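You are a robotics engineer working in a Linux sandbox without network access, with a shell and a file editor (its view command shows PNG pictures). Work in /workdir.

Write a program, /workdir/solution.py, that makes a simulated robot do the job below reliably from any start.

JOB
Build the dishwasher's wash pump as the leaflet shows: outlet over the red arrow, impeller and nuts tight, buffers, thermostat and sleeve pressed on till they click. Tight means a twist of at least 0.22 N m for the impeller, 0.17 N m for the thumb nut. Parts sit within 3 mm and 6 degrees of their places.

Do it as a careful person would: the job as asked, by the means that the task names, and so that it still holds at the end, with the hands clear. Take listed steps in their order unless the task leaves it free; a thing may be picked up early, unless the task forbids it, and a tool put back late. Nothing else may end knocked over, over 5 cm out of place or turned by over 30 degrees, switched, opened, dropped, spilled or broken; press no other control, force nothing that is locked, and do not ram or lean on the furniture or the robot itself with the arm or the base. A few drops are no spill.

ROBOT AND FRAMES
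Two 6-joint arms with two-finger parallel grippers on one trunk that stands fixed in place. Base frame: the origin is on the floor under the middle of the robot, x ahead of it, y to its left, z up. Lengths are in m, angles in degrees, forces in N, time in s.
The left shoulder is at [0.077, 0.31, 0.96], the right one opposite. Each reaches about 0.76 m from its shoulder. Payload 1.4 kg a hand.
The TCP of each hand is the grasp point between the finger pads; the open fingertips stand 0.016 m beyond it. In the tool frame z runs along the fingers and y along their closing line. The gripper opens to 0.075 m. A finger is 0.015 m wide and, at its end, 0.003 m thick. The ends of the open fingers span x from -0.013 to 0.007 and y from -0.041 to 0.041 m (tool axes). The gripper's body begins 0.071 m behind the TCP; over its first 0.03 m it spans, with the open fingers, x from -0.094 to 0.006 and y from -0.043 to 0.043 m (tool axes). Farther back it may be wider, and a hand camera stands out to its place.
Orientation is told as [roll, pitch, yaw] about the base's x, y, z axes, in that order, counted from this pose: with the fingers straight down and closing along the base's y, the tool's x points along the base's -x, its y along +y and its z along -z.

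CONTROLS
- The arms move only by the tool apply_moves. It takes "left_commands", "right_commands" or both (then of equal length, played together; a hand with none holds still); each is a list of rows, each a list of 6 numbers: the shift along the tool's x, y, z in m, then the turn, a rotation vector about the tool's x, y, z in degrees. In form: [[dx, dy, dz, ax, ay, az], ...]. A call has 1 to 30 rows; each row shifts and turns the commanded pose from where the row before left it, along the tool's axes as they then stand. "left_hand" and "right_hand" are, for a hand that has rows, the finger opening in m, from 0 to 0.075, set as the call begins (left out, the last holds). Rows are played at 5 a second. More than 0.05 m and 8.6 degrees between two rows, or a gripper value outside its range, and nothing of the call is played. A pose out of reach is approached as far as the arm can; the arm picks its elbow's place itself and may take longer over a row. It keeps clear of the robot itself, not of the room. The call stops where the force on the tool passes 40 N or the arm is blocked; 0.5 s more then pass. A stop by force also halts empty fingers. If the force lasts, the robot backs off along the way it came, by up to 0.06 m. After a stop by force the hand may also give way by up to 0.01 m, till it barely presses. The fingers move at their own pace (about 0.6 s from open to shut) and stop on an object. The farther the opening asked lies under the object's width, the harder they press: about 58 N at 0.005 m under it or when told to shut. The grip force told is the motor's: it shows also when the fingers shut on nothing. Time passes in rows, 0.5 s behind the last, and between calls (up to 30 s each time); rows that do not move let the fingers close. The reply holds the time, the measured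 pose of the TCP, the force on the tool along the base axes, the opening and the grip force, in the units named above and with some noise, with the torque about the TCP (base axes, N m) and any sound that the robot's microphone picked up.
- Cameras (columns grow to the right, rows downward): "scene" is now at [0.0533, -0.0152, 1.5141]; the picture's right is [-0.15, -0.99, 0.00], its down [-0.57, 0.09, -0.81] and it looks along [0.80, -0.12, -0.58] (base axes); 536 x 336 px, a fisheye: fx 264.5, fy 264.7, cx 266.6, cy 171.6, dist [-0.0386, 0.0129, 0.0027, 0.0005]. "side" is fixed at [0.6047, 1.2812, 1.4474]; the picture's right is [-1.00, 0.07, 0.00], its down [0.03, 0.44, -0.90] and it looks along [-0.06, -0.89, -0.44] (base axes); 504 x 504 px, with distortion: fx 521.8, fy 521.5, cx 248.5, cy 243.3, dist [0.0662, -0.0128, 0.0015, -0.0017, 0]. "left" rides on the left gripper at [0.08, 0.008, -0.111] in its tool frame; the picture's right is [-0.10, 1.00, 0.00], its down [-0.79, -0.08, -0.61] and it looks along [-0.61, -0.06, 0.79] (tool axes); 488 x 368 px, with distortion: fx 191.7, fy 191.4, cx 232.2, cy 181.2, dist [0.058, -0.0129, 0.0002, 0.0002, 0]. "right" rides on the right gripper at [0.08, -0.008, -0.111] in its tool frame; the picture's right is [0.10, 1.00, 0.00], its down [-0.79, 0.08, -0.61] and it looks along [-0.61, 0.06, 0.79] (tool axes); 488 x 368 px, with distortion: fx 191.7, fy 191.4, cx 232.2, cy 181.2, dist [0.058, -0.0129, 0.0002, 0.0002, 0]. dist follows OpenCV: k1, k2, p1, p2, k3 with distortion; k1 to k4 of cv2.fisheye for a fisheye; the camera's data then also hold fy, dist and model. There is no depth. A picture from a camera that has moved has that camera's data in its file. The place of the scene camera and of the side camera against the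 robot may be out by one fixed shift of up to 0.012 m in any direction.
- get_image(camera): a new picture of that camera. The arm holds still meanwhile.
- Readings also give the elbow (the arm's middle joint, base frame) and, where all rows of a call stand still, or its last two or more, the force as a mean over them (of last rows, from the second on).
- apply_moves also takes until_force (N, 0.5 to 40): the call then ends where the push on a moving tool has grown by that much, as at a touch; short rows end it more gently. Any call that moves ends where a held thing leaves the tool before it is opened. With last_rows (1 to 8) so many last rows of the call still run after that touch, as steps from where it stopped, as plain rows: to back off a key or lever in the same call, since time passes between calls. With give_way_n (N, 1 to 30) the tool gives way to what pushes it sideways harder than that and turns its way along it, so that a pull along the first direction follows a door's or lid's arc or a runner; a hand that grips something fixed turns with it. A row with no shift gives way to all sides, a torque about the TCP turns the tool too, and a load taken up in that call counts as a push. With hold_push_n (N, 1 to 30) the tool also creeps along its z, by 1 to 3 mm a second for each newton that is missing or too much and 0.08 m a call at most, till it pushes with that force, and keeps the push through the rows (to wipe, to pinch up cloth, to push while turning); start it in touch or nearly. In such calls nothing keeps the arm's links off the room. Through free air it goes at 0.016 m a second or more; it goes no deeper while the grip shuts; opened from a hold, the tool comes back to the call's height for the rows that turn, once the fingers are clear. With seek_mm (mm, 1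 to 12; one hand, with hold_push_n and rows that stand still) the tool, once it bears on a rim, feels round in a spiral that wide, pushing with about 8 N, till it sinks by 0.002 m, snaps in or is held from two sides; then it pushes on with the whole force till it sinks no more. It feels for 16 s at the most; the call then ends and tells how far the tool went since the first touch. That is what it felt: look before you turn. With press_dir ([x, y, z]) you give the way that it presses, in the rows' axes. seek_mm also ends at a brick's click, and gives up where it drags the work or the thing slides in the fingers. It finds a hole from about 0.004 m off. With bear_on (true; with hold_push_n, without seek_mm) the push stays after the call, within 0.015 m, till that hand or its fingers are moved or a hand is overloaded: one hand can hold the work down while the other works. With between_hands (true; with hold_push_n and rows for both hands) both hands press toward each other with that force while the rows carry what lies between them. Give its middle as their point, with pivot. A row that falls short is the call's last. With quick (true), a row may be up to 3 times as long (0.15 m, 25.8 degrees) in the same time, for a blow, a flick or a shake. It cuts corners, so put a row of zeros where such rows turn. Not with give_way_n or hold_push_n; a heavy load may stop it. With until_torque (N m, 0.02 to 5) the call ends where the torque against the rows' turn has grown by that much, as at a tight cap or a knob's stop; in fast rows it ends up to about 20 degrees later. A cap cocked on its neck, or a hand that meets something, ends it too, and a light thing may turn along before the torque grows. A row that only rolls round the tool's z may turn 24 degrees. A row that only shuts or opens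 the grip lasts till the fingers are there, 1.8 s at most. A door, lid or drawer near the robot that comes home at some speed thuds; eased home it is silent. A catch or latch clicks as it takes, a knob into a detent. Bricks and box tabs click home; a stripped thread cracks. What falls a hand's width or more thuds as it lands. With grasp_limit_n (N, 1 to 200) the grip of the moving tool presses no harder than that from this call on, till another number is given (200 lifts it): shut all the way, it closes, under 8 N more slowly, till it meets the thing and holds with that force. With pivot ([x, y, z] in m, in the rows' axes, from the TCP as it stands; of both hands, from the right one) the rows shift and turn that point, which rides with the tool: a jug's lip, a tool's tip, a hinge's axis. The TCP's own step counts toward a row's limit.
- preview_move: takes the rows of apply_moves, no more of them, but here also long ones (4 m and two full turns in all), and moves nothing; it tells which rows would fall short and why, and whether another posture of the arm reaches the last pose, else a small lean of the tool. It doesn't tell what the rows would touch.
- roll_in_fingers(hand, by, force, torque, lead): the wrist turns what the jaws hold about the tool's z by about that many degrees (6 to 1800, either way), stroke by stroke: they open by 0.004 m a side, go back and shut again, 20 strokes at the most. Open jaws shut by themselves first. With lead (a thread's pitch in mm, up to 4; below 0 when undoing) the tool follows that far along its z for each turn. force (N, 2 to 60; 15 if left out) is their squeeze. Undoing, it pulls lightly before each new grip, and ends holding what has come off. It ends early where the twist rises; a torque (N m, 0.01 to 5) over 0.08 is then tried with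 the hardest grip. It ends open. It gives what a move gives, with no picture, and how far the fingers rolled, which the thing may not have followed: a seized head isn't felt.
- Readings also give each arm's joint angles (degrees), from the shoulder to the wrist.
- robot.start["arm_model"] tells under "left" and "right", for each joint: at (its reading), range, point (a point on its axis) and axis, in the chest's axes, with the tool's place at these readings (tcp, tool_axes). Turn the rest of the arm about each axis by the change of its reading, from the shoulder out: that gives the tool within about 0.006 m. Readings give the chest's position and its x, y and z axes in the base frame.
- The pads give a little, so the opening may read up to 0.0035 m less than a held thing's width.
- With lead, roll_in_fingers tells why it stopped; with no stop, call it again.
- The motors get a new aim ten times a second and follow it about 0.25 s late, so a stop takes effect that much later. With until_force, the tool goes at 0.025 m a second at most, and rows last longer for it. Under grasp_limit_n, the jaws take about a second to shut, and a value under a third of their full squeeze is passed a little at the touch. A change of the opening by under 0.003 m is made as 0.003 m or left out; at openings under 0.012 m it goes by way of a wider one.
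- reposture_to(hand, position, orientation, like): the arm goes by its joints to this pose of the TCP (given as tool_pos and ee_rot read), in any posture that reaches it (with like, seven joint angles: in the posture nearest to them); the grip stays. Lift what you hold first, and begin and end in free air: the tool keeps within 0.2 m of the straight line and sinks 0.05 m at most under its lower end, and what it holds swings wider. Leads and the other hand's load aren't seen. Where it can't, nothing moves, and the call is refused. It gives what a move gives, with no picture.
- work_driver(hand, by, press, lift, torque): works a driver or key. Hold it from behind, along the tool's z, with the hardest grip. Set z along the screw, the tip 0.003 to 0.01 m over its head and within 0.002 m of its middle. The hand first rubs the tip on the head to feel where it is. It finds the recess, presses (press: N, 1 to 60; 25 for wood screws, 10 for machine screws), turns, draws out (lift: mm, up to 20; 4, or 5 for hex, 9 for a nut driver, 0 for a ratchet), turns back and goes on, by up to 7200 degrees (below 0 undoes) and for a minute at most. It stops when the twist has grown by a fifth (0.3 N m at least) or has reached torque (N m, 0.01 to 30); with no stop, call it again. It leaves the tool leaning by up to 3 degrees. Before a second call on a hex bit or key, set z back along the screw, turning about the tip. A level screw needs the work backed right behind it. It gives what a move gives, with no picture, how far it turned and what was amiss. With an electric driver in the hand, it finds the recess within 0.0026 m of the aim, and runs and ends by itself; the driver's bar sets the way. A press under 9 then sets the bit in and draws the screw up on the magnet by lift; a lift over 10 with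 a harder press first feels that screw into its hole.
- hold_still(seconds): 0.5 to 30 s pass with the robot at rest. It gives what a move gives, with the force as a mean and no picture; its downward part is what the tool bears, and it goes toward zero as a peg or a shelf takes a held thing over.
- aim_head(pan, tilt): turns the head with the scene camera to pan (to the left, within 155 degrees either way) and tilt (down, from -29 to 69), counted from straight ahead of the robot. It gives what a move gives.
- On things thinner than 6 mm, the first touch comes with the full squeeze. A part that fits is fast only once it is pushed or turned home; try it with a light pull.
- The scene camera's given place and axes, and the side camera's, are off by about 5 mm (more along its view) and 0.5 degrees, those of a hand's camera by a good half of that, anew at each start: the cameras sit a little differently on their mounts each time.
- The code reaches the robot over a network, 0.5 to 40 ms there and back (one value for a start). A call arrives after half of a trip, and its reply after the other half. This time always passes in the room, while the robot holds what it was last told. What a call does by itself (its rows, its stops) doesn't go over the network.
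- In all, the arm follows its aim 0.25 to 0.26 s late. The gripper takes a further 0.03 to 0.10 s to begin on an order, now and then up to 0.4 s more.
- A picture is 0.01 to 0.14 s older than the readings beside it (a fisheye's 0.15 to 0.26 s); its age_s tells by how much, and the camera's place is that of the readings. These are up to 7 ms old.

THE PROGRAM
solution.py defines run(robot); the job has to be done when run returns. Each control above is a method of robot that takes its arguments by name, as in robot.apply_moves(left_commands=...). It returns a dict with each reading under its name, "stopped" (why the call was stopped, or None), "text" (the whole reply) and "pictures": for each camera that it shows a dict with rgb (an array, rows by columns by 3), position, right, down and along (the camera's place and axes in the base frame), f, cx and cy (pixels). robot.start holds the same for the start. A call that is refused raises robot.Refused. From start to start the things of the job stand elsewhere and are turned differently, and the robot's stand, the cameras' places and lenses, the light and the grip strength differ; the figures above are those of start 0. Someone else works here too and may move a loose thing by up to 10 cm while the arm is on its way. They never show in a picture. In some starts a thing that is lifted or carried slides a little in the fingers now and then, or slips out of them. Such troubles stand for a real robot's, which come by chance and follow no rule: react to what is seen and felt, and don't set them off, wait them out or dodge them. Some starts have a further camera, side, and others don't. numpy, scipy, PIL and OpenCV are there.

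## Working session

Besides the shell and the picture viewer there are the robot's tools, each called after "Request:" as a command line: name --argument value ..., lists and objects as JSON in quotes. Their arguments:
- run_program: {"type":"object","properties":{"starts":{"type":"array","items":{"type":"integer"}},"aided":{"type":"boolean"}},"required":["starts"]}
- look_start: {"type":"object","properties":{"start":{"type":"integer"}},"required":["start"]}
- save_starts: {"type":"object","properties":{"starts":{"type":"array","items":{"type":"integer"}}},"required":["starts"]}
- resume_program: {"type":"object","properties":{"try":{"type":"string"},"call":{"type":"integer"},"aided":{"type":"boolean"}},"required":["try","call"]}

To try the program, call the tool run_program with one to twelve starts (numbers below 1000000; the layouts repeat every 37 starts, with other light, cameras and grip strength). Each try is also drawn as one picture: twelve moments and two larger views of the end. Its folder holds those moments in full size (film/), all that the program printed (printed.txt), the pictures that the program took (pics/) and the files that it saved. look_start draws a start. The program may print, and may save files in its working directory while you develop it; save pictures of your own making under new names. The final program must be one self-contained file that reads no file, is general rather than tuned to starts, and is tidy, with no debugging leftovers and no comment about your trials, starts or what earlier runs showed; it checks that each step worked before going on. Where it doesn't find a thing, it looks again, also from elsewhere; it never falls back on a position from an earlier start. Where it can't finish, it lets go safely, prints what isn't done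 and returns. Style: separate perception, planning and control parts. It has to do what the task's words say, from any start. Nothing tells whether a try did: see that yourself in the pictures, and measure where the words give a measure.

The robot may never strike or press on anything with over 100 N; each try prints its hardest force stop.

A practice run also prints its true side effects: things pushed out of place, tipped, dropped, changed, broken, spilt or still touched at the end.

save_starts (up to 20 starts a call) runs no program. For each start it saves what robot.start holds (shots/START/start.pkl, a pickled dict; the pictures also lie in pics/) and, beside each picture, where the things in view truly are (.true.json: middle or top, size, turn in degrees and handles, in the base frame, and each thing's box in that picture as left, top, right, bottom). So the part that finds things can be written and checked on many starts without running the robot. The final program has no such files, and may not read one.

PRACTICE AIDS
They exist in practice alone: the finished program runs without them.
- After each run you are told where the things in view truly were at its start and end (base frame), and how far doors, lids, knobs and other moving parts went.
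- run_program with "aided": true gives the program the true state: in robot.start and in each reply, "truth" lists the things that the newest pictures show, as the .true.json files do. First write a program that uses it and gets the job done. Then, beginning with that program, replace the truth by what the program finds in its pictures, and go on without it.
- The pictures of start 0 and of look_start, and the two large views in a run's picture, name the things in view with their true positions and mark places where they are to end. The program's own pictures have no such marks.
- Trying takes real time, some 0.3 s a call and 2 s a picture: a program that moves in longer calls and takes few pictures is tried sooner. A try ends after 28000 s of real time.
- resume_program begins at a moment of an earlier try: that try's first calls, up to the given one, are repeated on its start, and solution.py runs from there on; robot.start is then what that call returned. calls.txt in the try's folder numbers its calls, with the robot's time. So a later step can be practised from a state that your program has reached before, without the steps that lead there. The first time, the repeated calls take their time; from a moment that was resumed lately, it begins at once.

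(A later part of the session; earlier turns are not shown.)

Request:
run_program --starts '[15,9,3,0,4,7,11,2,35,20,12,29]' --aided true

```text
start 15: the program ran to its end; ended at 427 s after 286 calls; force stops 0; side effects: none; picture: runs/016_start15/film.png
truly, at the start (base frame, m): wash motor middle [0.57, -0.08, 0.804], turned -90.0 degrees; slinger ring middle [0.445, 0.3, 0.748], turned -90.0 degrees; seal plate middle [0.648, 0.265, 0.751], turned -90.0 degrees; seal seat middle [0.445, 0.25, 0.75], turned -90.0 degrees; spring seal middle [0.445, 0.198, 0.751], turned -90.0 degrees; housing gasket middle [0.658, 0.138, 0.754], turned -90.0 degrees; heater tube middle [0.523, 0.28, 0.758], turned -90.0 degrees; guide ring middle [0.538, 0.175, 0.754], turned -90.0 degrees; pump housing middle [0.648, -0.328, 0.781], turned -90.0 degrees; clamp ring middle [0.588, -0.455, 0.75], turned -90.0 degrees; motor capacitor middle [0.518, -0.282, 0.774], turned -90.0 degrees; impeller middle [0.458, 0.13, 0.752], turned -90.0 degrees; thumb nut middle [0.445, -0.3, 0.751], turned -90.0 degrees; thumb nut middle [0.474, -0.565, 0.747], turned -146.0 degrees; thumb nut middle [0.39, -0.379, 0.747], turned 99.0 degrees; thermostat middle [0.548, -0.334, 0.751], turned 146.0 degrees
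truly, at the end (base frame, m): wash motor middle [0.57, -0.08, 0.804], turned -90.0 degrees; slinger ring middle [0.43, 0.294, 0.748], turned 126.0 degrees; seal plate middle [0.648, 0.265, 0.751], turned -90.0 degrees; seal seat middle [0.445, 0.25, 0.75], turned -90.0 degrees; spring seal middle [0.445, 0.198, 0.751], turned -90.0 degrees; housing gasket middle [0.658, 0.138, 0.754], turned -90.0 degrees; heater tube middle [0.523, 0.28, 0.758], turned -90.0 degrees; guide ring middle [0.538, 0.175, 0.754], turned -90.0 degrees; pump housing middle [0.648, -0.328, 0.781], turned -90.0 degrees; clamp ring middle [0.588, -0.455, 0.75], turned -90.0 degrees; motor capacitor middle [0.518, -0.282, 0.774], turned -90.0 degrees; impeller middle [0.458, 0.13, 0.753], turned -90.0 degrees; thumb nut middle [0.43, -0.276, 0.751], turned -138.0 degrees; thumb nut middle [0.474, -0.565, 0.747], turned -146.0 degrees; thumb nut middle [0.39, -0.379, 0.747], turned 99.0 degrees; thermostat middle [0.547, -0.335, 0.751], turned -124.0 degrees

start 9: the program ran to its end; ended at 159 s after 97 calls; force stops 0; side effects: none; picture: runs/016_start9/film.png
truly, at the start (base frame, m): wash motor middle [0.57, 0.07, 0.804], turned -90.0 degrees; slinger ring middle [0.445, 0.45, 0.748], turned -90.0 degrees; seal plate middle [0.648, 0.415, 0.751], turned -90.0 degrees; seal seat middle [0.445, 0.4, 0.75], turned -90.0 degrees; spring seal middle [0.422, 0.338, 0.751], turned -148.0 degrees; housing gasket middle [0.658, 0.288, 0.754], turned -90.0 degrees; heater tube middle [0.523, 0.43, 0.758], turned -90.0 degrees; guide ring middle [0.538, 0.325, 0.754], turned -90.0 degrees; pump housing middle [0.648, -0.178, 0.781], turned -90.0 degrees; clamp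 ring middle [0.588, -0.305, 0.75], turned -90.0 degrees; motor capacitor middle [0.518, -0.132, 0.774], turned -90.0 degrees; impeller middle [0.458, 0.28, 0.752], turned -90.0 degrees; thumb nut middle [0.445, -0.15, 0.751], turned -90.0 degrees; thumb nut middle [0.445, -0.21, 0.751], turned -90.0 degrees; thumb nut middle [0.424, -0.266, 0.751], turned -7.0 degrees; thermostat middle [0.455, -0.409, 0.747], turned 136.0 degrees
truly, at the end (base frame, m): wash motor middle [0.57, 0.07, 0.804], turned -90.0 degrees; slinger ring middle [0.445, 0.45, 0.749], turned -90.0 degrees; seal plate middle [0.648, 0.415, 0.751], turned -90.0 degrees; seal seat middle [0.397, 0.194, 0.75], turned 175.0 degrees; spring seal middle [0.422, 0.338, 0.751], turned -148.0 degrees; housing gasket middle [0.658, 0.288, 0.754], turned -90.0 degrees; heater tube middle [0.523, 0.43, 0.758], turned -90.0 degrees; guide ring middle [0.538, 0.325, 0.754], turned -90.0 degrees; pump housing middle [0.648, -0.178, 0.781], turned -90.0 degrees; clamp ring middle [0.588, -0.305, 0.75], turned -90.0 degrees; motor capacitor middle [0.386, -0.028, 0.754], turned 43.0 degrees; impeller middle [0.458, 0.28, 0.753], turned -90.0 degrees; thumb nut middle [0.445, -0.15, 0.751], turned -90.0 degrees; thumb nut middle [0.445, -0.21, 0.751], turned -90.0 degrees; thumb nut middle [0.424, -0.266, 0.751], turned -7.0 degrees; thermostat middle [0.455, -0.409, 0.747], turned 136.0 degrees

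start 3: the program ran to its end; ended at 182 s after 115 calls; force stops 0; side effects: none; picture: runs/016_start3/film.png
truly, at the start (base frame, m): wash motor middle [0.57, 0.07, 0.804], turned -90.0 degrees; slinger ring middle [0.445, 0.45, 0.748], turned -90.0 degrees; seal plate middle [0.648, 0.415, 0.751], turned -90.0 degrees; seal seat middle [0.445, 0.4, 0.75], turned -90.0 degrees; spring seal middle [0.445, 0.348, 0.751], turned -90.0 degrees; housing gasket middle [0.658, 0.288, 0.754], turned -90.0 degrees; heater tube middle [0.523, 0.43, 0.758], turned -90.0 degrees; guide ring middle [0.538, 0.325, 0.754], turned -90.0 degrees; pump housing middle [0.648, -0.178, 0.781], turned -90.0 degrees; clamp ring middle [0.421, -0.375, 0.746], turned -54.0 degrees; motor capacitor middle [0.518, -0.132, 0.774], turned -90.0 degrees; impeller middle [0.458, 0.28, 0.752], turned -90.0 degrees; thumb nut middle [0.445, -0.15, 0.751], turned -90.0 degrees; thumb nut middle [0.39, -0.305, 0.747], turned 105.0 degrees; thumb nut middle [0.434, -0.196, 0.751], turned -70.0 degrees; thermostat middle [0.568, -0.208, 0.751], turned -91.0 degrees
truly, at the end (base frame, m): wash motor middle [0.57, 0.07, 0.804], turned -90.0 degrees; slinger ring middle [0.445, 0.45, 0.749], turned -90.0 degrees; seal plate middle [0.648, 0.415, 0.751], turned -90.0 degrees; seal seat middle [0.445, 0.4, 0.75], turned -90.0 degrees; spring seal middle [0.398, 0.197, 0.75], turned -18.0 degrees; housing gasket middle [0.658, 0.288, 0.754], turned -90.0 degrees; heater tube middle [0.523, 0.43, 0.758], turned -90.0 degrees; guide ring middle [0.538, 0.325, 0.754], turned -90.0 degrees; pump housing middle [0.648, -0.178, 0.781], turned -90.0 degrees; clamp ring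 middle [0.421, -0.375, 0.746], turned -54.0 degrees; motor capacitor middle [0.518, -0.132, 0.774], turned -90.0 degrees; impeller middle [0.458, 0.28, 0.753], turned -90.0 degrees; thumb nut middle [0.445, -0.15, 0.751], turned -90.0 degrees; thumb nut middle [0.39, -0.305, 0.747], turned 105.0 degrees; thumb nut middle [0.437, -0.261, 0.757], turned -177.0 degrees; thermostat middle [0.566, -0.209, 0.751], turned -175.0 degrees

start 0: the program ran to its end; ended at 145 s after 89 calls; force stops 0; side effects: none; picture: runs/016_start0/film.png
truly, at the start (base frame, m): wash motor middle [0.52, 0.07, 0.804], turned -90.0 degrees; slinger ring middle [0.49, 0.539, 0.745], turned -135.0 degrees; seal plate middle [0.598, 0.415, 0.751], turned -90.0 degrees; seal seat middle [0.395, 0.4, 0.75], turned -90.0 degrees; spring seal middle [0.395, 0.348, 0.751], turned -90.0 degrees; housing gasket middle [0.608, 0.288, 0.754], turned -90.0 degrees; heater tube middle [0.473, 0.43, 0.758], turned -90.0 degrees; guide ring middle [0.488, 0.325, 0.754], turned -90.0 degrees; pump housing middle [0.598, -0.178, 0.781], turned -90.0 degrees; clamp ring middle [0.538, -0.305, 0.75], turned -90.0 degrees; motor capacitor middle [0.468, -0.132, 0.774], turned -90.0 degrees; impeller middle [0.408, 0.28, 0.752], turned -90.0 degrees; thumb nut middle [0.395, -0.15, 0.751], turned -90.0 degrees; thumb nut middle [0.383, -0.331, 0.751], turned 83.0 degrees; thumb nut middle [0.411, -0.42, 0.747], turned -179.0 degrees; thermostat middle [0.39, -0.2, 0.751], turned 92.0 degrees
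truly, at the end (base frame, m): wash motor middle [0.52, 0.07, 0.804], turned -90.0 degrees; slinger ring middle [0.49, 0.539, 0.745], turned -135.0 degrees; seal plate middle [0.598, 0.415, 0.751], turned -90.0 degrees; seal seat middle [0.411, 0.093, 0.746], turned -87.0 degrees; spring seal middle [0.395, 0.348, 0.751], turned -90.0 degrees; housing gasket middle [0.608, 0.288, 0.754], turned -90.0 degrees; heater tube middle [0.473, 0.43, 0.758], turned -90.0 degrees; guide ring middle [0.488, 0.325, 0.754], turned -90.0 degrees; pump housing middle [0.538, -0.189, 0.781], turned -96.0 degrees; clamp ring middle [0.538, -0.305, 0.75], turned -90.0 degrees; motor capacitor middle [0.468, -0.132, 0.774], turned -90.0 degrees; impeller middle [0.408, 0.28, 0.753], turned -90.0 degrees; thumb nut middle [0.395, -0.15, 0.751], turned -90.0 degrees; thumb nut middle [0.383, -0.331, 0.751], turned 83.0 degrees; thumb nut middle [0.411, -0.42, 0.747], turned -179.0 degrees; thermostat middle [0.388, -0.2, 0.751], turned 179.0 degrees

start 4: the program ran to its end; ended at 270 s after 175 calls; force stops 0; side effects: none; picture: runs/016_start4/film.png
truly, at the start (base frame, m): wash motor middle [0.52, -0.03, 0.804], turned -90.0 degrees; slinger ring middle [0.395, 0.35, 0.748], turned -90.0 degrees; seal plate middle [0.598, 0.315, 0.751], turned -90.0 degrees; seal seat middle [0.395, 0.3, 0.75], turned -90.0 degrees; spring seal middle [0.395, 0.248, 0.751], turned -90.0 degrees; housing gasket middle [0.608, 0.188, 0.754], turned -90.0 degrees; heater tube middle [0.473, 0.33, 0.758], turned -90.0 degrees; guide ring middle [0.488, 0.225, 0.754], turned -90.0 degrees; pump housing middle [0.598, -0.278, 0.781], turned -90.0 degrees; clamp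 ring middle [0.538, -0.405, 0.75], turned -90.0 degrees; motor capacitor middle [0.468, -0.232, 0.774], turned -90.0 degrees; impeller middle [0.408, 0.18, 0.752], turned -90.0 degrees; thumb nut middle [0.395, -0.25, 0.751], turned -90.0 degrees; thumb nut middle [0.337, -0.288, 0.747], turned -72.0 degrees; thumb nut middle [0.436, -0.28, 0.751], turned -164.0 degrees; thermostat middle [0.372, -0.429, 0.751], turned 36.0 degrees
truly, at the end (base frame, m): wash motor middle [0.52, -0.03, 0.804], turned -90.0 degrees; slinger ring middle [0.395, 0.35, 0.749], turned -90.0 degrees; seal plate middle [0.598, 0.315, 0.751], turned -90.0 degrees; seal seat middle [0.395, 0.3, 0.75], turned -90.0 degrees; spring seal middle [0.401, 0.267, 0.754], turned 145.0 degrees; housing gasket middle [0.608, 0.188, 0.754], turned -90.0 degrees; heater tube middle [0.473, 0.33, 0.758], turned -90.0 degrees; guide ring middle [0.488, 0.225, 0.754], turned -90.0 degrees; pump housing middle [0.598, -0.278, 0.781], turned -90.0 degrees; clamp ring middle [0.538, -0.405, 0.75], turned -90.0 degrees; motor capacitor middle [0.468, -0.232, 0.774], turned -90.0 degrees; impeller middle [0.408, 0.18, 0.753], turned -90.0 degrees; thumb nut middle [0.395, -0.25, 0.751], turned -90.0 degrees; thumb nut middle [0.337, -0.288, 0.747], turned -72.0 degrees; thumb nut middle [0.436, -0.28, 0.751], turned -164.0 degrees; thermostat middle [0.372, -0.429, 0.751], turned 36.0 degrees

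start 7: the program ran to its end; ended at 353 s after 211 calls; force stops 0; side effects: none; picture: runs/016_start7/film.png
truly, at the start (base frame, m): wash motor middle [0.52, 0.12, 0.804], turned -90.0 degrees; slinger ring middle [0.359, 0.585, 0.745], turned -102.0 degrees; seal plate middle [0.598, 0.465, 0.751], turned -90.0 degrees; seal seat middle [0.395, 0.45, 0.75], turned -90.0 degrees; spring seal middle [0.395, 0.398, 0.751], turned -90.0 degrees; housing gasket middle [0.608, 0.338, 0.754], turned -90.0 degrees; heater tube middle [0.473, 0.48, 0.758], turned -90.0 degrees; guide ring middle [0.488, 0.375, 0.754], turned -90.0 degrees; pump housing middle [0.598, -0.128, 0.781], turned -90.0 degrees; clamp ring middle [0.538, -0.255, 0.75], turned -90.0 degrees; motor capacitor middle [0.468, -0.082, 0.774], turned -90.0 degrees; impeller middle [0.408, 0.33, 0.752], turned -90.0 degrees; thumb nut middle [0.395, -0.1, 0.751], turned -90.0 degrees; thumb nut middle [0.383, -0.158, 0.751], turned -18.0 degrees; thumb nut middle [0.336, -0.147, 0.747], turned -2.0 degrees; thermostat middle [0.458, -0.345, 0.747], turned -27.0 degrees
truly, at the end (base frame, m): wash motor middle [0.52, 0.12, 0.804], turned -90.0 degrees; slinger ring middle [0.359, 0.585, 0.745], turned -102.0 degrees; seal plate middle [0.598, 0.465, 0.751], turned -90.0 degrees; seal seat middle [0.395, 0.45, 0.75], turned -90.0 degrees; spring seal middle [0.395, 0.398, 0.751], turned -90.0 degrees; housing gasket middle [0.608, 0.338, 0.754], turned -90.0 degrees; heater tube middle [0.473, 0.48, 0.758], turned -90.0 degrees; guide ring middle [0.488, 0.375, 0.754], turned -90.0 degrees; pump housing middle [0.598, -0.128, 0.781], turned -90.0 degrees; clamp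 ring middle [0.538, -0.255, 0.75], turned -90.0 degrees; motor capacitor middle [0.468, -0.082, 0.774], turned -90.0 degrees; impeller middle [0.402, 0.33, 0.753], turned -114.0 degrees; thumb nut middle [0.395, -0.1, 0.751], turned -90.0 degrees; thumb nut middle [0.383, -0.158, 0.751], turned -18.0 degrees; thumb nut middle [0.336, -0.147, 0.747], turned -2.0 degrees; thermostat middle [0.458, -0.345, 0.747], turned -27.0 degrees

start 11: the program ran to its end; ended at 154 s after 103 calls; force stops 0; side effects: none; picture: runs/016_start11/film.png
truly, at the start (base frame, m): wash motor middle [0.52, -0.03, 0.804], turned -90.0 degrees; slinger ring middle [0.395, 0.35, 0.748], turned -90.0 degrees; seal plate middle [0.598, 0.315, 0.751], turned -90.0 degrees; seal seat middle [0.395, 0.3, 0.75], turned -90.0 degrees; spring seal middle [0.342, 0.213, 0.747], turned -105.0 degrees; housing gasket middle [0.608, 0.188, 0.754], turned -90.0 degrees; heater tube middle [0.473, 0.33, 0.758], turned -90.0 degrees; guide ring middle [0.488, 0.225, 0.754], turned -90.0 degrees; pump housing middle [0.598, -0.278, 0.781], turned -90.0 degrees; clamp ring middle [0.538, -0.405, 0.75], turned -90.0 degrees; motor capacitor middle [0.468, -0.232, 0.774], turned -90.0 degrees; impeller middle [0.408, 0.18, 0.753], turned -90.0 degrees; thumb nut middle [0.395, -0.25, 0.751], turned -90.0 degrees; thumb nut middle [0.468, -0.527, 0.747], turned -82.0 degrees; thumb nut middle [0.386, -0.38, 0.751], turned 85.0 degrees; thermostat middle [0.338, -0.285, 0.747], turned 89.0 degrees
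truly, at the end (base frame, m): wash motor middle [0.52, -0.03, 0.804], turned -90.0 degrees; slinger ring middle [0.395, 0.35, 0.748], turned -90.0 degrees; seal plate middle [0.598, 0.315, 0.751], turned -90.0 degrees; seal seat middle [0.395, 0.3, 0.75], turned -90.0 degrees; spring seal middle [0.342, 0.213, 0.747], turned -105.0 degrees; housing gasket middle [0.608, 0.188, 0.754], turned -90.0 degrees; heater tube middle [0.473, 0.33, 0.758], turned -90.0 degrees; guide ring middle [0.488, 0.225, 0.754], turned -90.0 degrees; pump housing middle [0.598, -0.278, 0.781], turned -90.0 degrees; clamp ring middle [0.538, -0.405, 0.75], turned -90.0 degrees; motor capacitor middle [0.468, -0.232, 0.774], turned -90.0 degrees; impeller middle [0.408, 0.18, 0.753], turned -90.0 degrees; thumb nut middle [0.4, -0.268, 0.751], turned 14.0 degrees; thumb nut middle [0.468, -0.527, 0.747], turned -82.0 degrees; thumb nut middle [0.386, -0.38, 0.751], turned 85.0 degrees; thermostat middle [0.338, -0.285, 0.747], turned 89.0 degrees

start 2: the program ran to its end; ended at 59 s after 42 calls; force stops 0; side effects: none; picture: runs/016_start2/film.png
truly, at the start (base frame, m): wash motor middle [0.47, -0.03, 0.804], turned -90.0 degrees; slinger ring middle [0.345, 0.35, 0.748], turned -90.0 degrees; seal plate middle [0.548, 0.315, 0.751], turned -90.0 degrees; seal seat middle [0.345, 0.3, 0.75], turned -90.0 degrees; spring seal middle [0.369, 0.24, 0.751], turned -51.0 degrees; housing gasket middle [0.558, 0.188, 0.754], turned -90.0 degrees; heater tube middle [0.423, 0.33, 0.758], turned -90.0 degrees; guide ring middle [0.438, 0.225, 0.754], turned -90.0 degrees; pump housing middle [0.548, -0.278, 0.781], turned -90.0 degrees; clamp ring middle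 [0.488, -0.405, 0.75], turned -90.0 degrees; motor capacitor middle [0.418, -0.232, 0.774], turned -90.0 degrees; impeller middle [0.358, 0.18, 0.752], turned -90.0 degrees; thumb nut middle [0.345, -0.25, 0.751], turned -90.0 degrees; thumb nut middle [0.345, -0.31, 0.751], turned -90.0 degrees; thumb nut middle [0.458, -0.3, 0.751], turned 61.0 degrees; thermostat middle [0.429, -0.521, 0.747], turned -103.0 degrees
truly, at the end (base frame, m): wash motor middle [0.47, -0.03, 0.804], turned -90.0 degrees; slinger ring middle [0.348, 0.346, 0.749], turned -83.0 degrees; seal plate middle [0.548, 0.315, 0.751], turned -90.0 degrees; seal seat middle [0.345, 0.3, 0.75], turned -90.0 degrees; spring seal middle [0.369, 0.24, 0.751], turned -51.0 degrees; housing gasket middle [0.558, 0.188, 0.754], turned -90.0 degrees; heater tube middle [0.423, 0.33, 0.758], turned -90.0 degrees; guide ring middle [0.438, 0.225, 0.754], turned -90.0 degrees; pump housing middle [0.548, -0.278, 0.781], turned -90.0 degrees; clamp ring middle [0.488, -0.405, 0.75], turned -90.0 degrees; motor capacitor middle [0.418, -0.232, 0.774], turned -90.0 degrees; impeller middle [0.358, 0.18, 0.753], turned -90.0 degrees; thumb nut middle [0.345, -0.25, 0.751], turned -90.0 degrees; thumb nut middle [0.345, -0.31, 0.751], turned -90.0 degrees; thumb nut middle [0.458, -0.3, 0.751], turned 61.0 degrees; thermostat middle [0.429, -0.521, 0.747], turned -103.0 degrees

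start 35: the program ran to its end; ended at 273 s after 174 calls; force stops 0; side effects: none; picture: runs/016_start35/film.png
truly, at the start (base frame, m): wash motor middle [0.52, 0.12, 0.804], turned -90.0 degrees; slinger ring middle [0.419, 0.578, 0.745], turned 179.0 degrees; seal plate middle [0.598, 0.465, 0.751], turned -90.0 degrees; seal seat middle [0.395, 0.45, 0.75], turned -90.0 degrees; spring seal middle [0.395, 0.398, 0.751], turned -90.0 degrees; housing gasket middle [0.608, 0.338, 0.754], turned -90.0 degrees; heater tube middle [0.473, 0.48, 0.758], turned -90.0 degrees; guide ring middle [0.488, 0.375, 0.754], turned -90.0 degrees; pump housing middle [0.598, -0.128, 0.781], turned -90.0 degrees; clamp ring middle [0.538, -0.255, 0.75], turned -90.0 degrees; motor capacitor middle [0.468, -0.082, 0.774], turned -90.0 degrees; impeller middle [0.408, 0.33, 0.752], turned -90.0 degrees; thumb nut middle [0.395, -0.1, 0.751], turned -90.0 degrees; thumb nut middle [0.369, -0.172, 0.751], turned -115.0 degrees; thumb nut middle [0.38, -0.224, 0.751], turned -65.0 degrees; thermostat middle [0.447, -0.381, 0.747], turned 140.0 degrees
truly, at the end (base frame, m): wash motor middle [0.52, 0.12, 0.804], turned -90.0 degrees; slinger ring middle [0.419, 0.578, 0.745], turned 179.0 degrees; seal plate middle [0.598, 0.465, 0.751], turned -90.0 degrees; seal seat middle [0.395, 0.45, 0.75], turned -90.0 degrees; spring seal middle [0.393, 0.249, 0.747], turned -65.0 degrees; housing gasket middle [0.608, 0.338, 0.754], turned -90.0 degrees; heater tube middle [0.473, 0.48, 0.758], turned -90.0 degrees; guide ring middle [0.488, 0.375, 0.754], turned -90.0 degrees; pump housing middle [0.598, -0.128, 0.781], turned -90.0 degrees; clamp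 ring middle [0.538, -0.255, 0.75], turned -90.0 degrees; motor capacitor middle [0.448, -0.251, 0.774], turned -150.0 degrees; impeller middle [0.408, 0.33, 0.753], turned -90.0 degrees; thumb nut middle [0.395, -0.1, 0.751], turned -90.0 degrees; thumb nut middle [0.369, -0.172, 0.751], turned -115.0 degrees; thumb nut middle [0.38, -0.224, 0.751], turned -65.0 degrees; thermostat middle [0.447, -0.381, 0.747], turned 140.0 degrees

start 20: the program ran to its end; ended at 53 s after 33 calls; force stops 0; side effects: none; picture: runs/016_start20/film.png
truly, at the start (base frame, m): wash motor middle [0.574, 0.056, 0.804], turned -92.0 degrees; slinger ring middle [0.445, 0.45, 0.748], turned -90.0 degrees; seal plate middle [0.648, 0.415, 0.751], turned -90.0 degrees; seal seat middle [0.414, 0.524, 0.746], turned 110.0 degrees; spring seal middle [0.445, 0.348, 0.751], turned -90.0 degrees; housing gasket middle [0.658, 0.288, 0.754], turned -90.0 degrees; heater tube middle [0.523, 0.43, 0.758], turned -90.0 degrees; guide ring middle [0.538, 0.325, 0.754], turned -90.0 degrees; pump housing middle [0.648, -0.178, 0.781], turned -90.0 degrees; clamp ring middle [0.588, -0.305, 0.75], turned -90.0 degrees; motor capacitor middle [0.518, -0.132, 0.774], turned -90.0 degrees; impeller middle [0.458, 0.28, 0.752], turned -90.0 degrees; thumb nut middle [0.445, -0.15, 0.751], turned -90.0 degrees; thumb nut middle [0.445, -0.21, 0.751], turned -90.0 degrees; thumb nut middle [0.39, -0.243, 0.747], turned -119.0 degrees; thermostat middle [0.502, -0.197, 0.751], turned 140.0 degrees
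truly, at the end (base frame, m): wash motor middle [0.574, 0.056, 0.804], turned -92.0 degrees; seal plate middle [0.648, 0.415, 0.751], turned -90.0 degrees; spring seal middle [0.445, 0.348, 0.751], turned -90.0 degrees; housing gasket middle [0.658, 0.288, 0.754], turned -90.0 degrees; heater tube middle [0.523, 0.43, 0.758], turned -90.0 degrees; guide ring middle [0.538, 0.325, 0.754], turned -90.0 degrees; pump housing middle [0.648, -0.178, 0.781], turned -90.0 degrees; clamp ring middle [0.588, -0.305, 0.75], turned -90.0 degrees; motor capacitor middle [0.518, -0.132, 0.774], turned -90.0 degrees; impeller middle [0.458, 0.28, 0.752], turned -90.0 degrees; thumb nut middle [0.445, -0.15, 0.751], turned -90.0 degrees; thumb nut middle [0.445, -0.21, 0.751], turned -90.0 degrees; thumb nut middle [0.39, -0.243, 0.747], turned -119.0 degrees; inlet sleeve middle [0.668, -0.305, 0.764], turned -90.0 degrees; rubber buffer middle [0.517, -0.419, 0.749], turned 39.0 degrees; rubber buffer middle [0.389, -0.314, 0.749], turned -93.0 degrees

start 12: the program ran to its end; ended at 138 s after 90 calls; force stops 0; side effects: none; picture: runs/016_start12/film.png
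truly, at the start (base frame, m): wash motor middle [0.52, 0.07, 0.804], turned -90.0 degrees; slinger ring middle [0.395, 0.45, 0.748], turned -90.0 degrees; seal plate middle [0.598, 0.415, 0.751], turned -90.0 degrees; seal seat middle [0.395, 0.4, 0.75], turned -90.0 degrees; spring seal middle [0.395, 0.348, 0.751], turned -90.0 degrees; housing gasket middle [0.608, 0.288, 0.754], turned -90.0 degrees; heater tube middle [0.473, 0.43, 0.758], turned -90.0 degrees; guide ring middle [0.488, 0.325, 0.754], turned -90.0 degrees; pump housing middle [0.598, -0.178, 0.781], turned -90.0 degrees; clamp ring middle [0.538, -0.305, 0.75], turned -90.0 degrees; motor capacitor middle [0.468, -0.132, 0.774], turned -90.0 degrees; impeller middle [0.408, 0.28, 0.752], turned -90.0 degrees; thumb nut middle [0.395, -0.15, 0.751], turned -90.0 degrees; thumb nut middle [0.34, -0.343, 0.747], turned 86.0 degrees; thumb nut middle [0.387, -0.217, 0.751], turned -88.0 degrees; thermostat middle [0.431, -0.162, 0.751], turned -20.0 degrees
truly, at the end (base frame, m): wash motor middle [0.52, 0.07, 0.804], turned -90.0 degrees; slinger ring middle [0.395, 0.45, 0.749], turned -90.0 degrees; seal plate middle [0.598, 0.415, 0.751], turned -90.0 degrees; seal seat middle [0.4, 0.199, 0.746], turned -113.0 degrees; spring seal middle [0.395, 0.348, 0.751], turned -90.0 degrees; housing gasket middle [0.608, 0.288, 0.754], turned -90.0 degrees; heater tube middle [0.473, 0.43, 0.758], turned -90.0 degrees; guide ring middle [0.488, 0.325, 0.754], turned -90.0 degrees; pump housing middle [0.598, -0.178, 0.781], turned -90.0 degrees; clamp ring middle [0.538, -0.305, 0.75], turned -90.0 degrees; motor capacitor middle [0.468, -0.132, 0.774], turned -90.0 degrees; impeller middle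 [0.408, 0.28, 0.753], turned -90.0 degrees; thumb nut middle [0.395, -0.15, 0.751], turned -90.0 degrees; thumb nut middle [0.34, -0.343, 0.747], turned 86.0 degrees; thumb nut middle [0.387, -0.217, 0.751], turned -88.0 degrees; thermostat middle [0.43, -0.164, 0.751], turned -111.0 degrees

start 29: the program ran to its end; ended at 234 s after 142 calls; force stops 0; side effects: none; picture: runs/016_start29/film.png
truly, at the start (base frame, m): wash motor middle [0.574, 0.063, 0.804], turned -87.0 degrees; slinger ring middle [0.445, 0.45, 0.748], turned -90.0 degrees; seal plate middle [0.648, 0.415, 0.751], turned -90.0 degrees; seal seat middle [0.445, 0.4, 0.75], turned -90.0 degrees; spring seal middle [0.445, 0.348, 0.751], turned -90.0 degrees; housing gasket middle [0.658, 0.288, 0.754], turned -90.0 degrees; heater tube middle [0.523, 0.43, 0.758], turned -90.0 degrees; guide ring middle [0.538, 0.325, 0.754], turned -90.0 degrees; pump housing middle [0.65, -0.181, 0.781], turned -90.0 degrees; clamp ring middle [0.59, -0.308, 0.75], turned -90.0 degrees; motor capacitor middle [0.52, -0.135, 0.774], turned -90.0 degrees; impeller middle [0.458, 0.28, 0.752], turned -90.0 degrees; thumb nut middle [0.447, -0.153, 0.751], turned -90.0 degrees; thumb nut middle [0.436, -0.248, 0.751], turned -66.0 degrees; thumb nut middle [0.5, -0.178, 0.751], turned 101.0 degrees; thermostat middle [0.593, -0.395, 0.747], turned -75.0 degrees
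truly, at the end (base frame, m): wash motor middle [0.574, 0.063, 0.804], turned -87.0 degrees; slinger ring middle [0.445, 0.45, 0.748], turned -90.0 degrees; seal plate middle [0.648, 0.415, 0.751], turned -90.0 degrees; seal seat middle [0.445, 0.4, 0.75], turned -90.0 degrees; spring seal middle [0.393, 0.204, 0.75], turned 158.0 degrees; housing gasket middle [0.658, 0.288, 0.754], turned -90.0 degrees; heater tube middle [0.523, 0.43, 0.758], turned -90.0 degrees; guide ring middle [0.538, 0.325, 0.754], turned -90.0 degrees; pump housing middle [0.65, -0.181, 0.781], turned -90.0 degrees; clamp ring middle [0.59, -0.308, 0.75], turned -90.0 degrees; motor capacitor middle [0.52, -0.135, 0.774], turned -90.0 degrees; impeller middle [0.458, 0.28, 0.752], turned -90.0 degrees; thumb nut middle [0.447, -0.153, 0.751], turned -90.0 degrees; thumb nut middle [0.436, -0.248, 0.751], turned -66.0 degrees; thumb nut middle [0.5, -0.178, 0.751], turned 101.0 degrees; thermostat middle [0.593, -0.395, 0.747], turned -75.0 degrees
```

```bash
cd /workdir; for s in 15 9 3 0 4 7 11 2 35 20 12 29; do echo "== $s"; grep -E "STEP|TIP|RIGHT|FAIL|Error|File|END|astray|lost|search|examined|cut|gripped|SOUND" runs/016_start$s/notes.txt | cut -c6-135; done
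```

```text
== 15
  11.6 STEP nut [[90, 0], [180, 0]] 41.83 10.99
  11.6 TIP nut 90 0 right 2.09 release tilt 81.06
  29.8 gripped nut 23.90 32.90
  43.3 TIP nut 180 0 right 0.65 release tilt 162.40
  57.1 gripped nut 23.90 32.70
  73.1 search nut [[   0.     -0.      1.  ]
  93.7 examined nut [[   0.02   -0.     -1.  ]
  93.7 RIGHT nut right 1.82 from 178.57 to 100.42
 113.4 gripped nut 23.90 32.60
 137.9 examined nut [[   0.3    -0.95    0.01]
 137.9 RIGHT nut right 1.18 from 89.61 to 14.61
 150.4 gripped nut 23.60 32.70
 171.0 examined nut [[  -0.03   -0.01    1.  ]
 171.0 UPRIGHT nut TRUE [-140. -196.] z 4..18 yaw -48.0 tilt 0 myaw -90.0
 171.0 STEP slinger [[180, 0]] 268.91 29.33
 171.0 TIP slinger 180 0 left -24.78 release tilt 102.01
 186.3 gripped slinger 21.30 0.70
 206.4 search slinger [[ -0.    -0.    -1.  ]
 213.3 examined slinger [[ -0.02   0.01  -1.  ]
 213.3 RIGHT slinger left -26.05 from 178.85 to 77.89
 224.2 gripped slinger 20.10 1.80
 250.0 examined slinger [[  0.01  -0.02  -1.  ]
 250.0 RIGHT slinger left -24.20 from 178.87 to 78.29
 261.2 gripped slinger 21.30 0.60
 286.8 examined slinger [[ -0.01  -0.01  -1.  ]
 286.8 RIGHT slinger left -24.07 from 179.09 to 77.39
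 297.1 gripped slinger 20.10 1.90
 323.0 examined slinger [[ -0.01  -0.01  -1.  ]
 323.0 RIGHT slinger left -24.11 from 179.27 to 77.61
 334.3 gripped slinger 21.70 1.30
 360.0 examined slinger [[ -0.01  -0.01  -1.  ]
 360.0 RIGHT slinger left -24.10 from 179.41 to 77.52
 371.5 gripped slinger 20.90 1.80
 398.0 examined slinger [[ -0.01  -0.01  -1.  ]
 398.0 RIGHT slinger left -24.03 from 179.15 to 77.20
 407.7 gripped slinger 20.90 1.50
 427.1 END 671.68 54.33
== 9
  29.0 STEP seal seat [[90, 0], [180, 0]] 67.00 14.11
  29.0 TIP seal seat 90 0 left 2.07 release tilt 81.03
  40.1 gripped seal seat 19.20 27.30
  54.9 TIP seal seat 180 0 left 0.06 release tilt 164.43
  59.0 lost seal seat 0.27
  59.0 FAILED seal seat tip pick
  66.4 STEP capacitor [[90, 70]] 127.01 17.81
  66.4 TIP capacitor 90 70 right 2.19 release tilt 83.74
  81.0 gripped capacitor 26.90 27.50
  98.8 search capacitor None 
 103.9 search capacitor None 
 115.7 search capacitor [[ -0.68   0.73  -0.  ]
 132.4 examined capacitor [[ -0.72   0.68   0.09]
 132.4 RIGHT capacitor left 3.51 from 84.80 to 1.80
 150.3 FAILED capacitor the fingers do not get to the capacitor
 159.2 END 241.06 31.39
== 3
  11.8 STEP spring seal [[90, 0], [180, 0]] 40.63 10.42
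  11.8 TIP spring seal 90 0 left 2.03 release tilt 81.00
  28.9 gripped spring seal 21.90 32.20
  43.8 TIP spring seal 180 0 left 0.20 release tilt 162.67
  55.7 gripped spring seal 20.20 32.10
  69.8 lost nut 0.25
  73.2 search spring seal [[  0.    -0.    -1.  ]
  81.4 examined spring seal [[ -0.01   0.01  -1.  ]
  81.4 RIGHT spring seal left 2.23 from 179.28 to 98.30
  93.3 gripped spring seal 20.20 32.20
 128.0 examined spring seal None 
 128.0 FAILED spring seal the spring seal is not where it seemed to be
 138.4 STEP nut [[90, 70]] 207.60 24.10
 138.4 TIP nut 90 70 right 2.14 release tilt 81.08
 149.3 gripped nut 23.80 36.30
 166.0 search nut [[  -0.      0.      1.  ]
 177.3 examined nut [[   0.01    0.03    1.  ]
 177.3 UPRIGHT nut TRUE [-125. -220.] z 4..18 yaw 0.0 tilt 0 myaw -90.0
 182.1 END 268.36 31.57
== 0
  25.6 lost housing 0.10
  55.6 STEP buffer [[90, 0], [180, 0]] 109.86 20.93
  55.6 TIP buffer 90 0 right 0.93 release tilt 81.00
  68.5 gripped buffer 19.80 27.70
  82.4 TIP buffer 180 0 right 1.39 release tilt 165.46
  91.8 lost buffer 0.18
  91.8 FAILED buffer tip pick
 100.6 STEP seal seat [[90, 70]] 176.62 26.52
 100.6 TIP seal seat 90 70 left 1.97 release tilt 81.08
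 110.2 gripped seal seat 19.10 27.00
 124.3 lost seal seat 0.01
 128.8 search seal seat [[  0.     0.     1.  ]
 139.5 examined seal seat [[  0.01   0.01   1.  ]
 139.5 UPRIGHT seal seat TRUE [-109.   23.] z 0..12 yaw 3.0 tilt 0 myaw -90.0
 145.2 END 237.21 34.78
== 4
  25.0 lost thermostat 0.17
  29.1 STEP sleeve [[96, 0], [180, 0]] 59.87 13.78
  29.1 TIP sleeve 96 0 right 0.95 release tilt 87.10
  43.7 gripped sleeve 31.30 0.50
  59.2 TIP sleeve 180 0 right 1.86 release tilt 176.32
  84.2 gripped sleeve 36.30 10.60
 102.3 search sleeve [[  -0.      0.     -1.  ]
 111.4 examined sleeve [[  -0.     -0.     -1.  ]
 111.4 RIGHT sleeve right 3.93 from 179.89 to 95.89
 126.1 gripped sleeve 31.10 1.70
 151.8 examined sleeve [[   0.47   -0.87   -0.12]
 151.8 RIGHT sleeve right -0.63 from 96.69 to 9.69
 175.7 gripped sleeve 36.10 12.10
 198.9 examined sleeve [[   0.      0.01    1.  ]
 198.9 UPRIGHT sleeve TRUE none
 198.9 STEP spring seal [[90, 70]] 309.21 31.53
 198.9 TIP spring seal 90 70 left 1.92 release tilt 81.00
 210.5 gripped spring seal 21.80 33.20
 223.6 lost spring seal 0.02
 229.1 search spring seal None 
 233.9 search spring seal [[ -0.89   0.45   0.  ]
 239.5 astray right [ 0.17  1.8  -2.87  1.66 -0.54 -0.32]
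 259.8 examined spring seal None 
 259.8 FAILED spring seal the spring seal is not where it seemed to be
 269.7 END 390.41 43.02
== 7
  22.5 STEP impeller [[90, 0], [180, 0]] 44.72 11.61
  22.5 TIP impeller 90 0 left 3.37 release tilt 90.03
  34.7 gripped impeller 51.00 31.50
  50.4 TIP impeller 180 0 left 2.34 release tilt 171.91
  64.3 gripped impeller 51.00 31.80
  81.0 search impeller [[ -0.    -0.    -1.  ]
  90.0 examined impeller [[ -0.01  -0.01  -1.  ]
  90.0 RIGHT impeller left 3.28 from 179.29 to 89.70
 101.4 gripped impeller 50.70 31.80
 126.0 examined impeller [[  0.25   0.97  -0.  ]
 126.0 RIGHT impeller left 2.41 from 90.03 to 8.03
 135.5 gripped impeller 51.00 31.60
 160.1 examined impeller [[  0.01   0.     1.  ]
 160.1 UPRIGHT impeller TRUE [-118.  210.] z 4..21 yaw -24.0 tilt 0 myaw -90.0
 160.1 STEP buffer [[90, 70]] 264.95 29.48
 160.1 TIP buffer 90 70 right 1.70 release tilt 82.01
 173.3 gripped buffer 19.60 25.60
 179.3 lost nut 0.17
 185.7 lost buffer 0.07
 192.5 search buffer None 
 197.5 search buffer None 
 208.7 search buffer [[   0.05   -0.37   -0.93]
 218.6 examined buffer [[   0.06   -0.37   -0.93]
 218.6 RIGHT buffer right 3.33 from 157.90 to 91.19
 234.7 gripped buffer 19.00 27.00
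 262.9 examined buffer [[  -0.12    0.99    0.03]
 262.9 RIGHT buffer right 1.80 from 88.24 to 6.24
 269.0 lost buffer 0.23
 279.4 astray right [ 0.43  2.71 -3.69  1.99 -0.03  0.27]
 342.2 FAILED buffer the buffer is not to be found
 352.5 END 524.59 92.88
== 11
  36.0 lost thermostat 0.12
  55.6 STEP nut [[90, 0], [180, 0]] 101.72 20.13
  55.6 TIP nut 90 0 right 2.16 release tilt 82.01
  64.1 lost buffer 0.26
  69.8 gripped nut 23.20 33.70
  77.3 lost nut 0.21
  84.9 TIP nut 180 0 right 1.43 release tilt 169.69
  95.8 gripped nut 23.20 37.30
 108.9 lost thermostat 0.20
 112.9 search nut [[  -0.      0.      1.  ]
 122.3 examined nut [[  -0.03   -0.02    1.  ]
 122.3 UPRIGHT nut TRUE [-134. -350.] z 4..18 yaw 175.0 tilt 0 myaw -90.0
 122.3 STEP sleeve [[96, 70]] 213.50 31.23
 122.3 TIP sleeve 96 70 right 1.28 release tilt 87.28
 133.0 gripped sleeve 32.00 1.20
 135.2 cut stopped in row 3 (right hand): the held thing left the tool; the commanded pose is now the measured one []
 135.9 FAILED sleeve stopped in row 3 (right hand): the held thing left the tool; the commanded pose is now the measured one
 146.0 lost sleeve 0.08
 154.0 END 257.96 34.33
== 2
  25.5 STEP seal seat [[90, 0], [180, 0]] 65.33 13.76
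  25.5 TIP seal seat 90 0 left 2.01 release tilt 82.01
  32.8 lost seal seat 0.24
  32.8 FAILED seal seat tip pick
  39.8 STEP slinger [[180, 0]] 86.63 16.22
  39.8 TIP slinger 180 0 left -25.18 release tilt 102.06
  52.5 FAILED slinger the fingers do not get to the slinger
  59.3 END 129.35 18.36
== 35
  25.0 STEP spring seal [[90, 0], [180, 0]] 46.88 12.00
  25.0 TIP spring seal 90 0 left 2.04 release tilt 81.00
  37.1 gripped spring seal 20.30 30.90
  52.0 TIP spring seal 180 0 left 0.44 release tilt 163.12
  65.5 gripped spring seal 20.30 31.10
  71.8 lost thermostat 0.13
  83.2 search spring seal [[  0.    -0.    -1.  ]
  92.6 examined spring seal [[ -0.01   0.01  -1.  ]
  92.6 RIGHT spring seal left 1.99 from 179.29 to 98.50
 106.8 gripped spring seal 20.30 31.90
 123.1 lost seal seat 0.25
 146.7 examined spring seal [[  0.64   0.77  -0.01]
 146.7 RIGHT spring seal left 1.02 from 90.70 to 15.70
 165.7 gripped spring seal 20.30 31.30
 188.0 examined spring seal [[ -0.02   0.02   1.  ]
 188.0 UPRIGHT spring seal TRUE [-127.  129.] z 0..14 yaw 25.0 tilt 0 myaw -90.0
 188.0 STEP capacitor [[90, 0]] 281.21 31.95
 188.0 TIP capacitor 90 0 right 2.46 release tilt 83.95
 204.7 gripped capacitor 27.30 25.90
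 219.2 lost nut 0.17
 222.8 search capacitor [[   0.24   -0.97    0.  ]
 232.7 examined capacitor [[   0.19   -0.98    0.03]
 232.7 RIGHT capacitor right 3.68 from 88.16 to 0.16
 246.4 gripped capacitor 26.80 26.80
 268.8 examined capacitor [[  -0.01   -0.01    1.  ]
 268.8 UPRIGHT capacitor TRUE [ -72. -371.] z 4..64 yaw -60.0 tilt 0 myaw -90.0
 273.0 END 397.87 42.64
== 20
  53.1 STEP buffer [[90, 0], [180, 0]] 100.51 19.12
e "solution.py", line 3003, in run
Error: min() iterable argument is empty
  53.1 END 100.51 19.12
== 12
  25.5 STEP sleeve [[96, 0], [180, 0]] 59.93 12.31
  25.5 TIP sleeve 96 0 right 1.40 release tilt 87.17
  39.3 gripped sleeve 32.00 0.50
  52.7 lost sleeve 0.05
  52.7 lost nut 0.26
  52.7 FAILED sleeve no tipping plan
  61.5 STEP seal seat [[90, 0]] 114.26 17.37
  61.5 TIP seal seat 90 0 left 2.09 release tilt 80.98
  71.7 gripped seal seat 18.50 27.00
  89.4 search seal seat [[ -0.21  -0.98  -0.  ]
  98.0 examined seal seat [[ -0.18  -0.98  -0.02]
  98.0 RIGHT seal seat left 1.40 from 91.42 to 12.42
 111.7 gripped seal seat 18.50 27.20
 126.2 lost spring seal 0.26
 134.1 examined seal seat [[ -0.    -0.     1.  ]
 134.1 UPRIGHT seal seat TRUE [-120.  129.] z 0..12 yaw -23.0 tilt 0 myaw -90.0
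 138.4 END 224.68 28.06
== 29
  22.4 STEP slinger [[180, 0]] 56.47 11.75
  22.4 TIP slinger 180 0 left -24.95 release tilt 102.01
  33.5 FAILED slinger the fingers do not get to the slinger
  40.7 STEP spring seal [[90, 0]] 92.12 13.78
  40.7 TIP spring seal 90 0 left 2.00 release tilt 81.05
  49.9 gripped spring seal 20.40 34.90
  68.0 search spring seal None 
  72.7 search spring seal None 
  84.4 search spring seal None 
 101.8 examined spring seal None 
 101.8 FAILED spring seal the spring seal is not where it seemed to be
 107.8 STEP buffer [[90, 0]] 188.38 28.26
 107.8 TIP buffer 90 0 right 1.71 release tilt 80.94
 119.6 gripped buffer 19.70 28.50
 137.9 search buffer [[   0.26    0.96   -0.  ]
 146.3 examined buffer [[  -0.31   -0.95    0.05]
 146.3 RIGHT buffer right 2.64 from 86.95 to 4.95
 158.2 gripped buffer 19.70 26.30
 165.9 lost nut 0.22
 195.0 examined buffer [[  -0.01    0.01    1.  ]
 195.0 RIGHT buffer right 20.05 from 1.04 to 0.00
 216.9 gripped buffer 19.20 32.10
 228.7 UPRIGHT buffer TRUE none
 234.2 END 354.87 44.00
```

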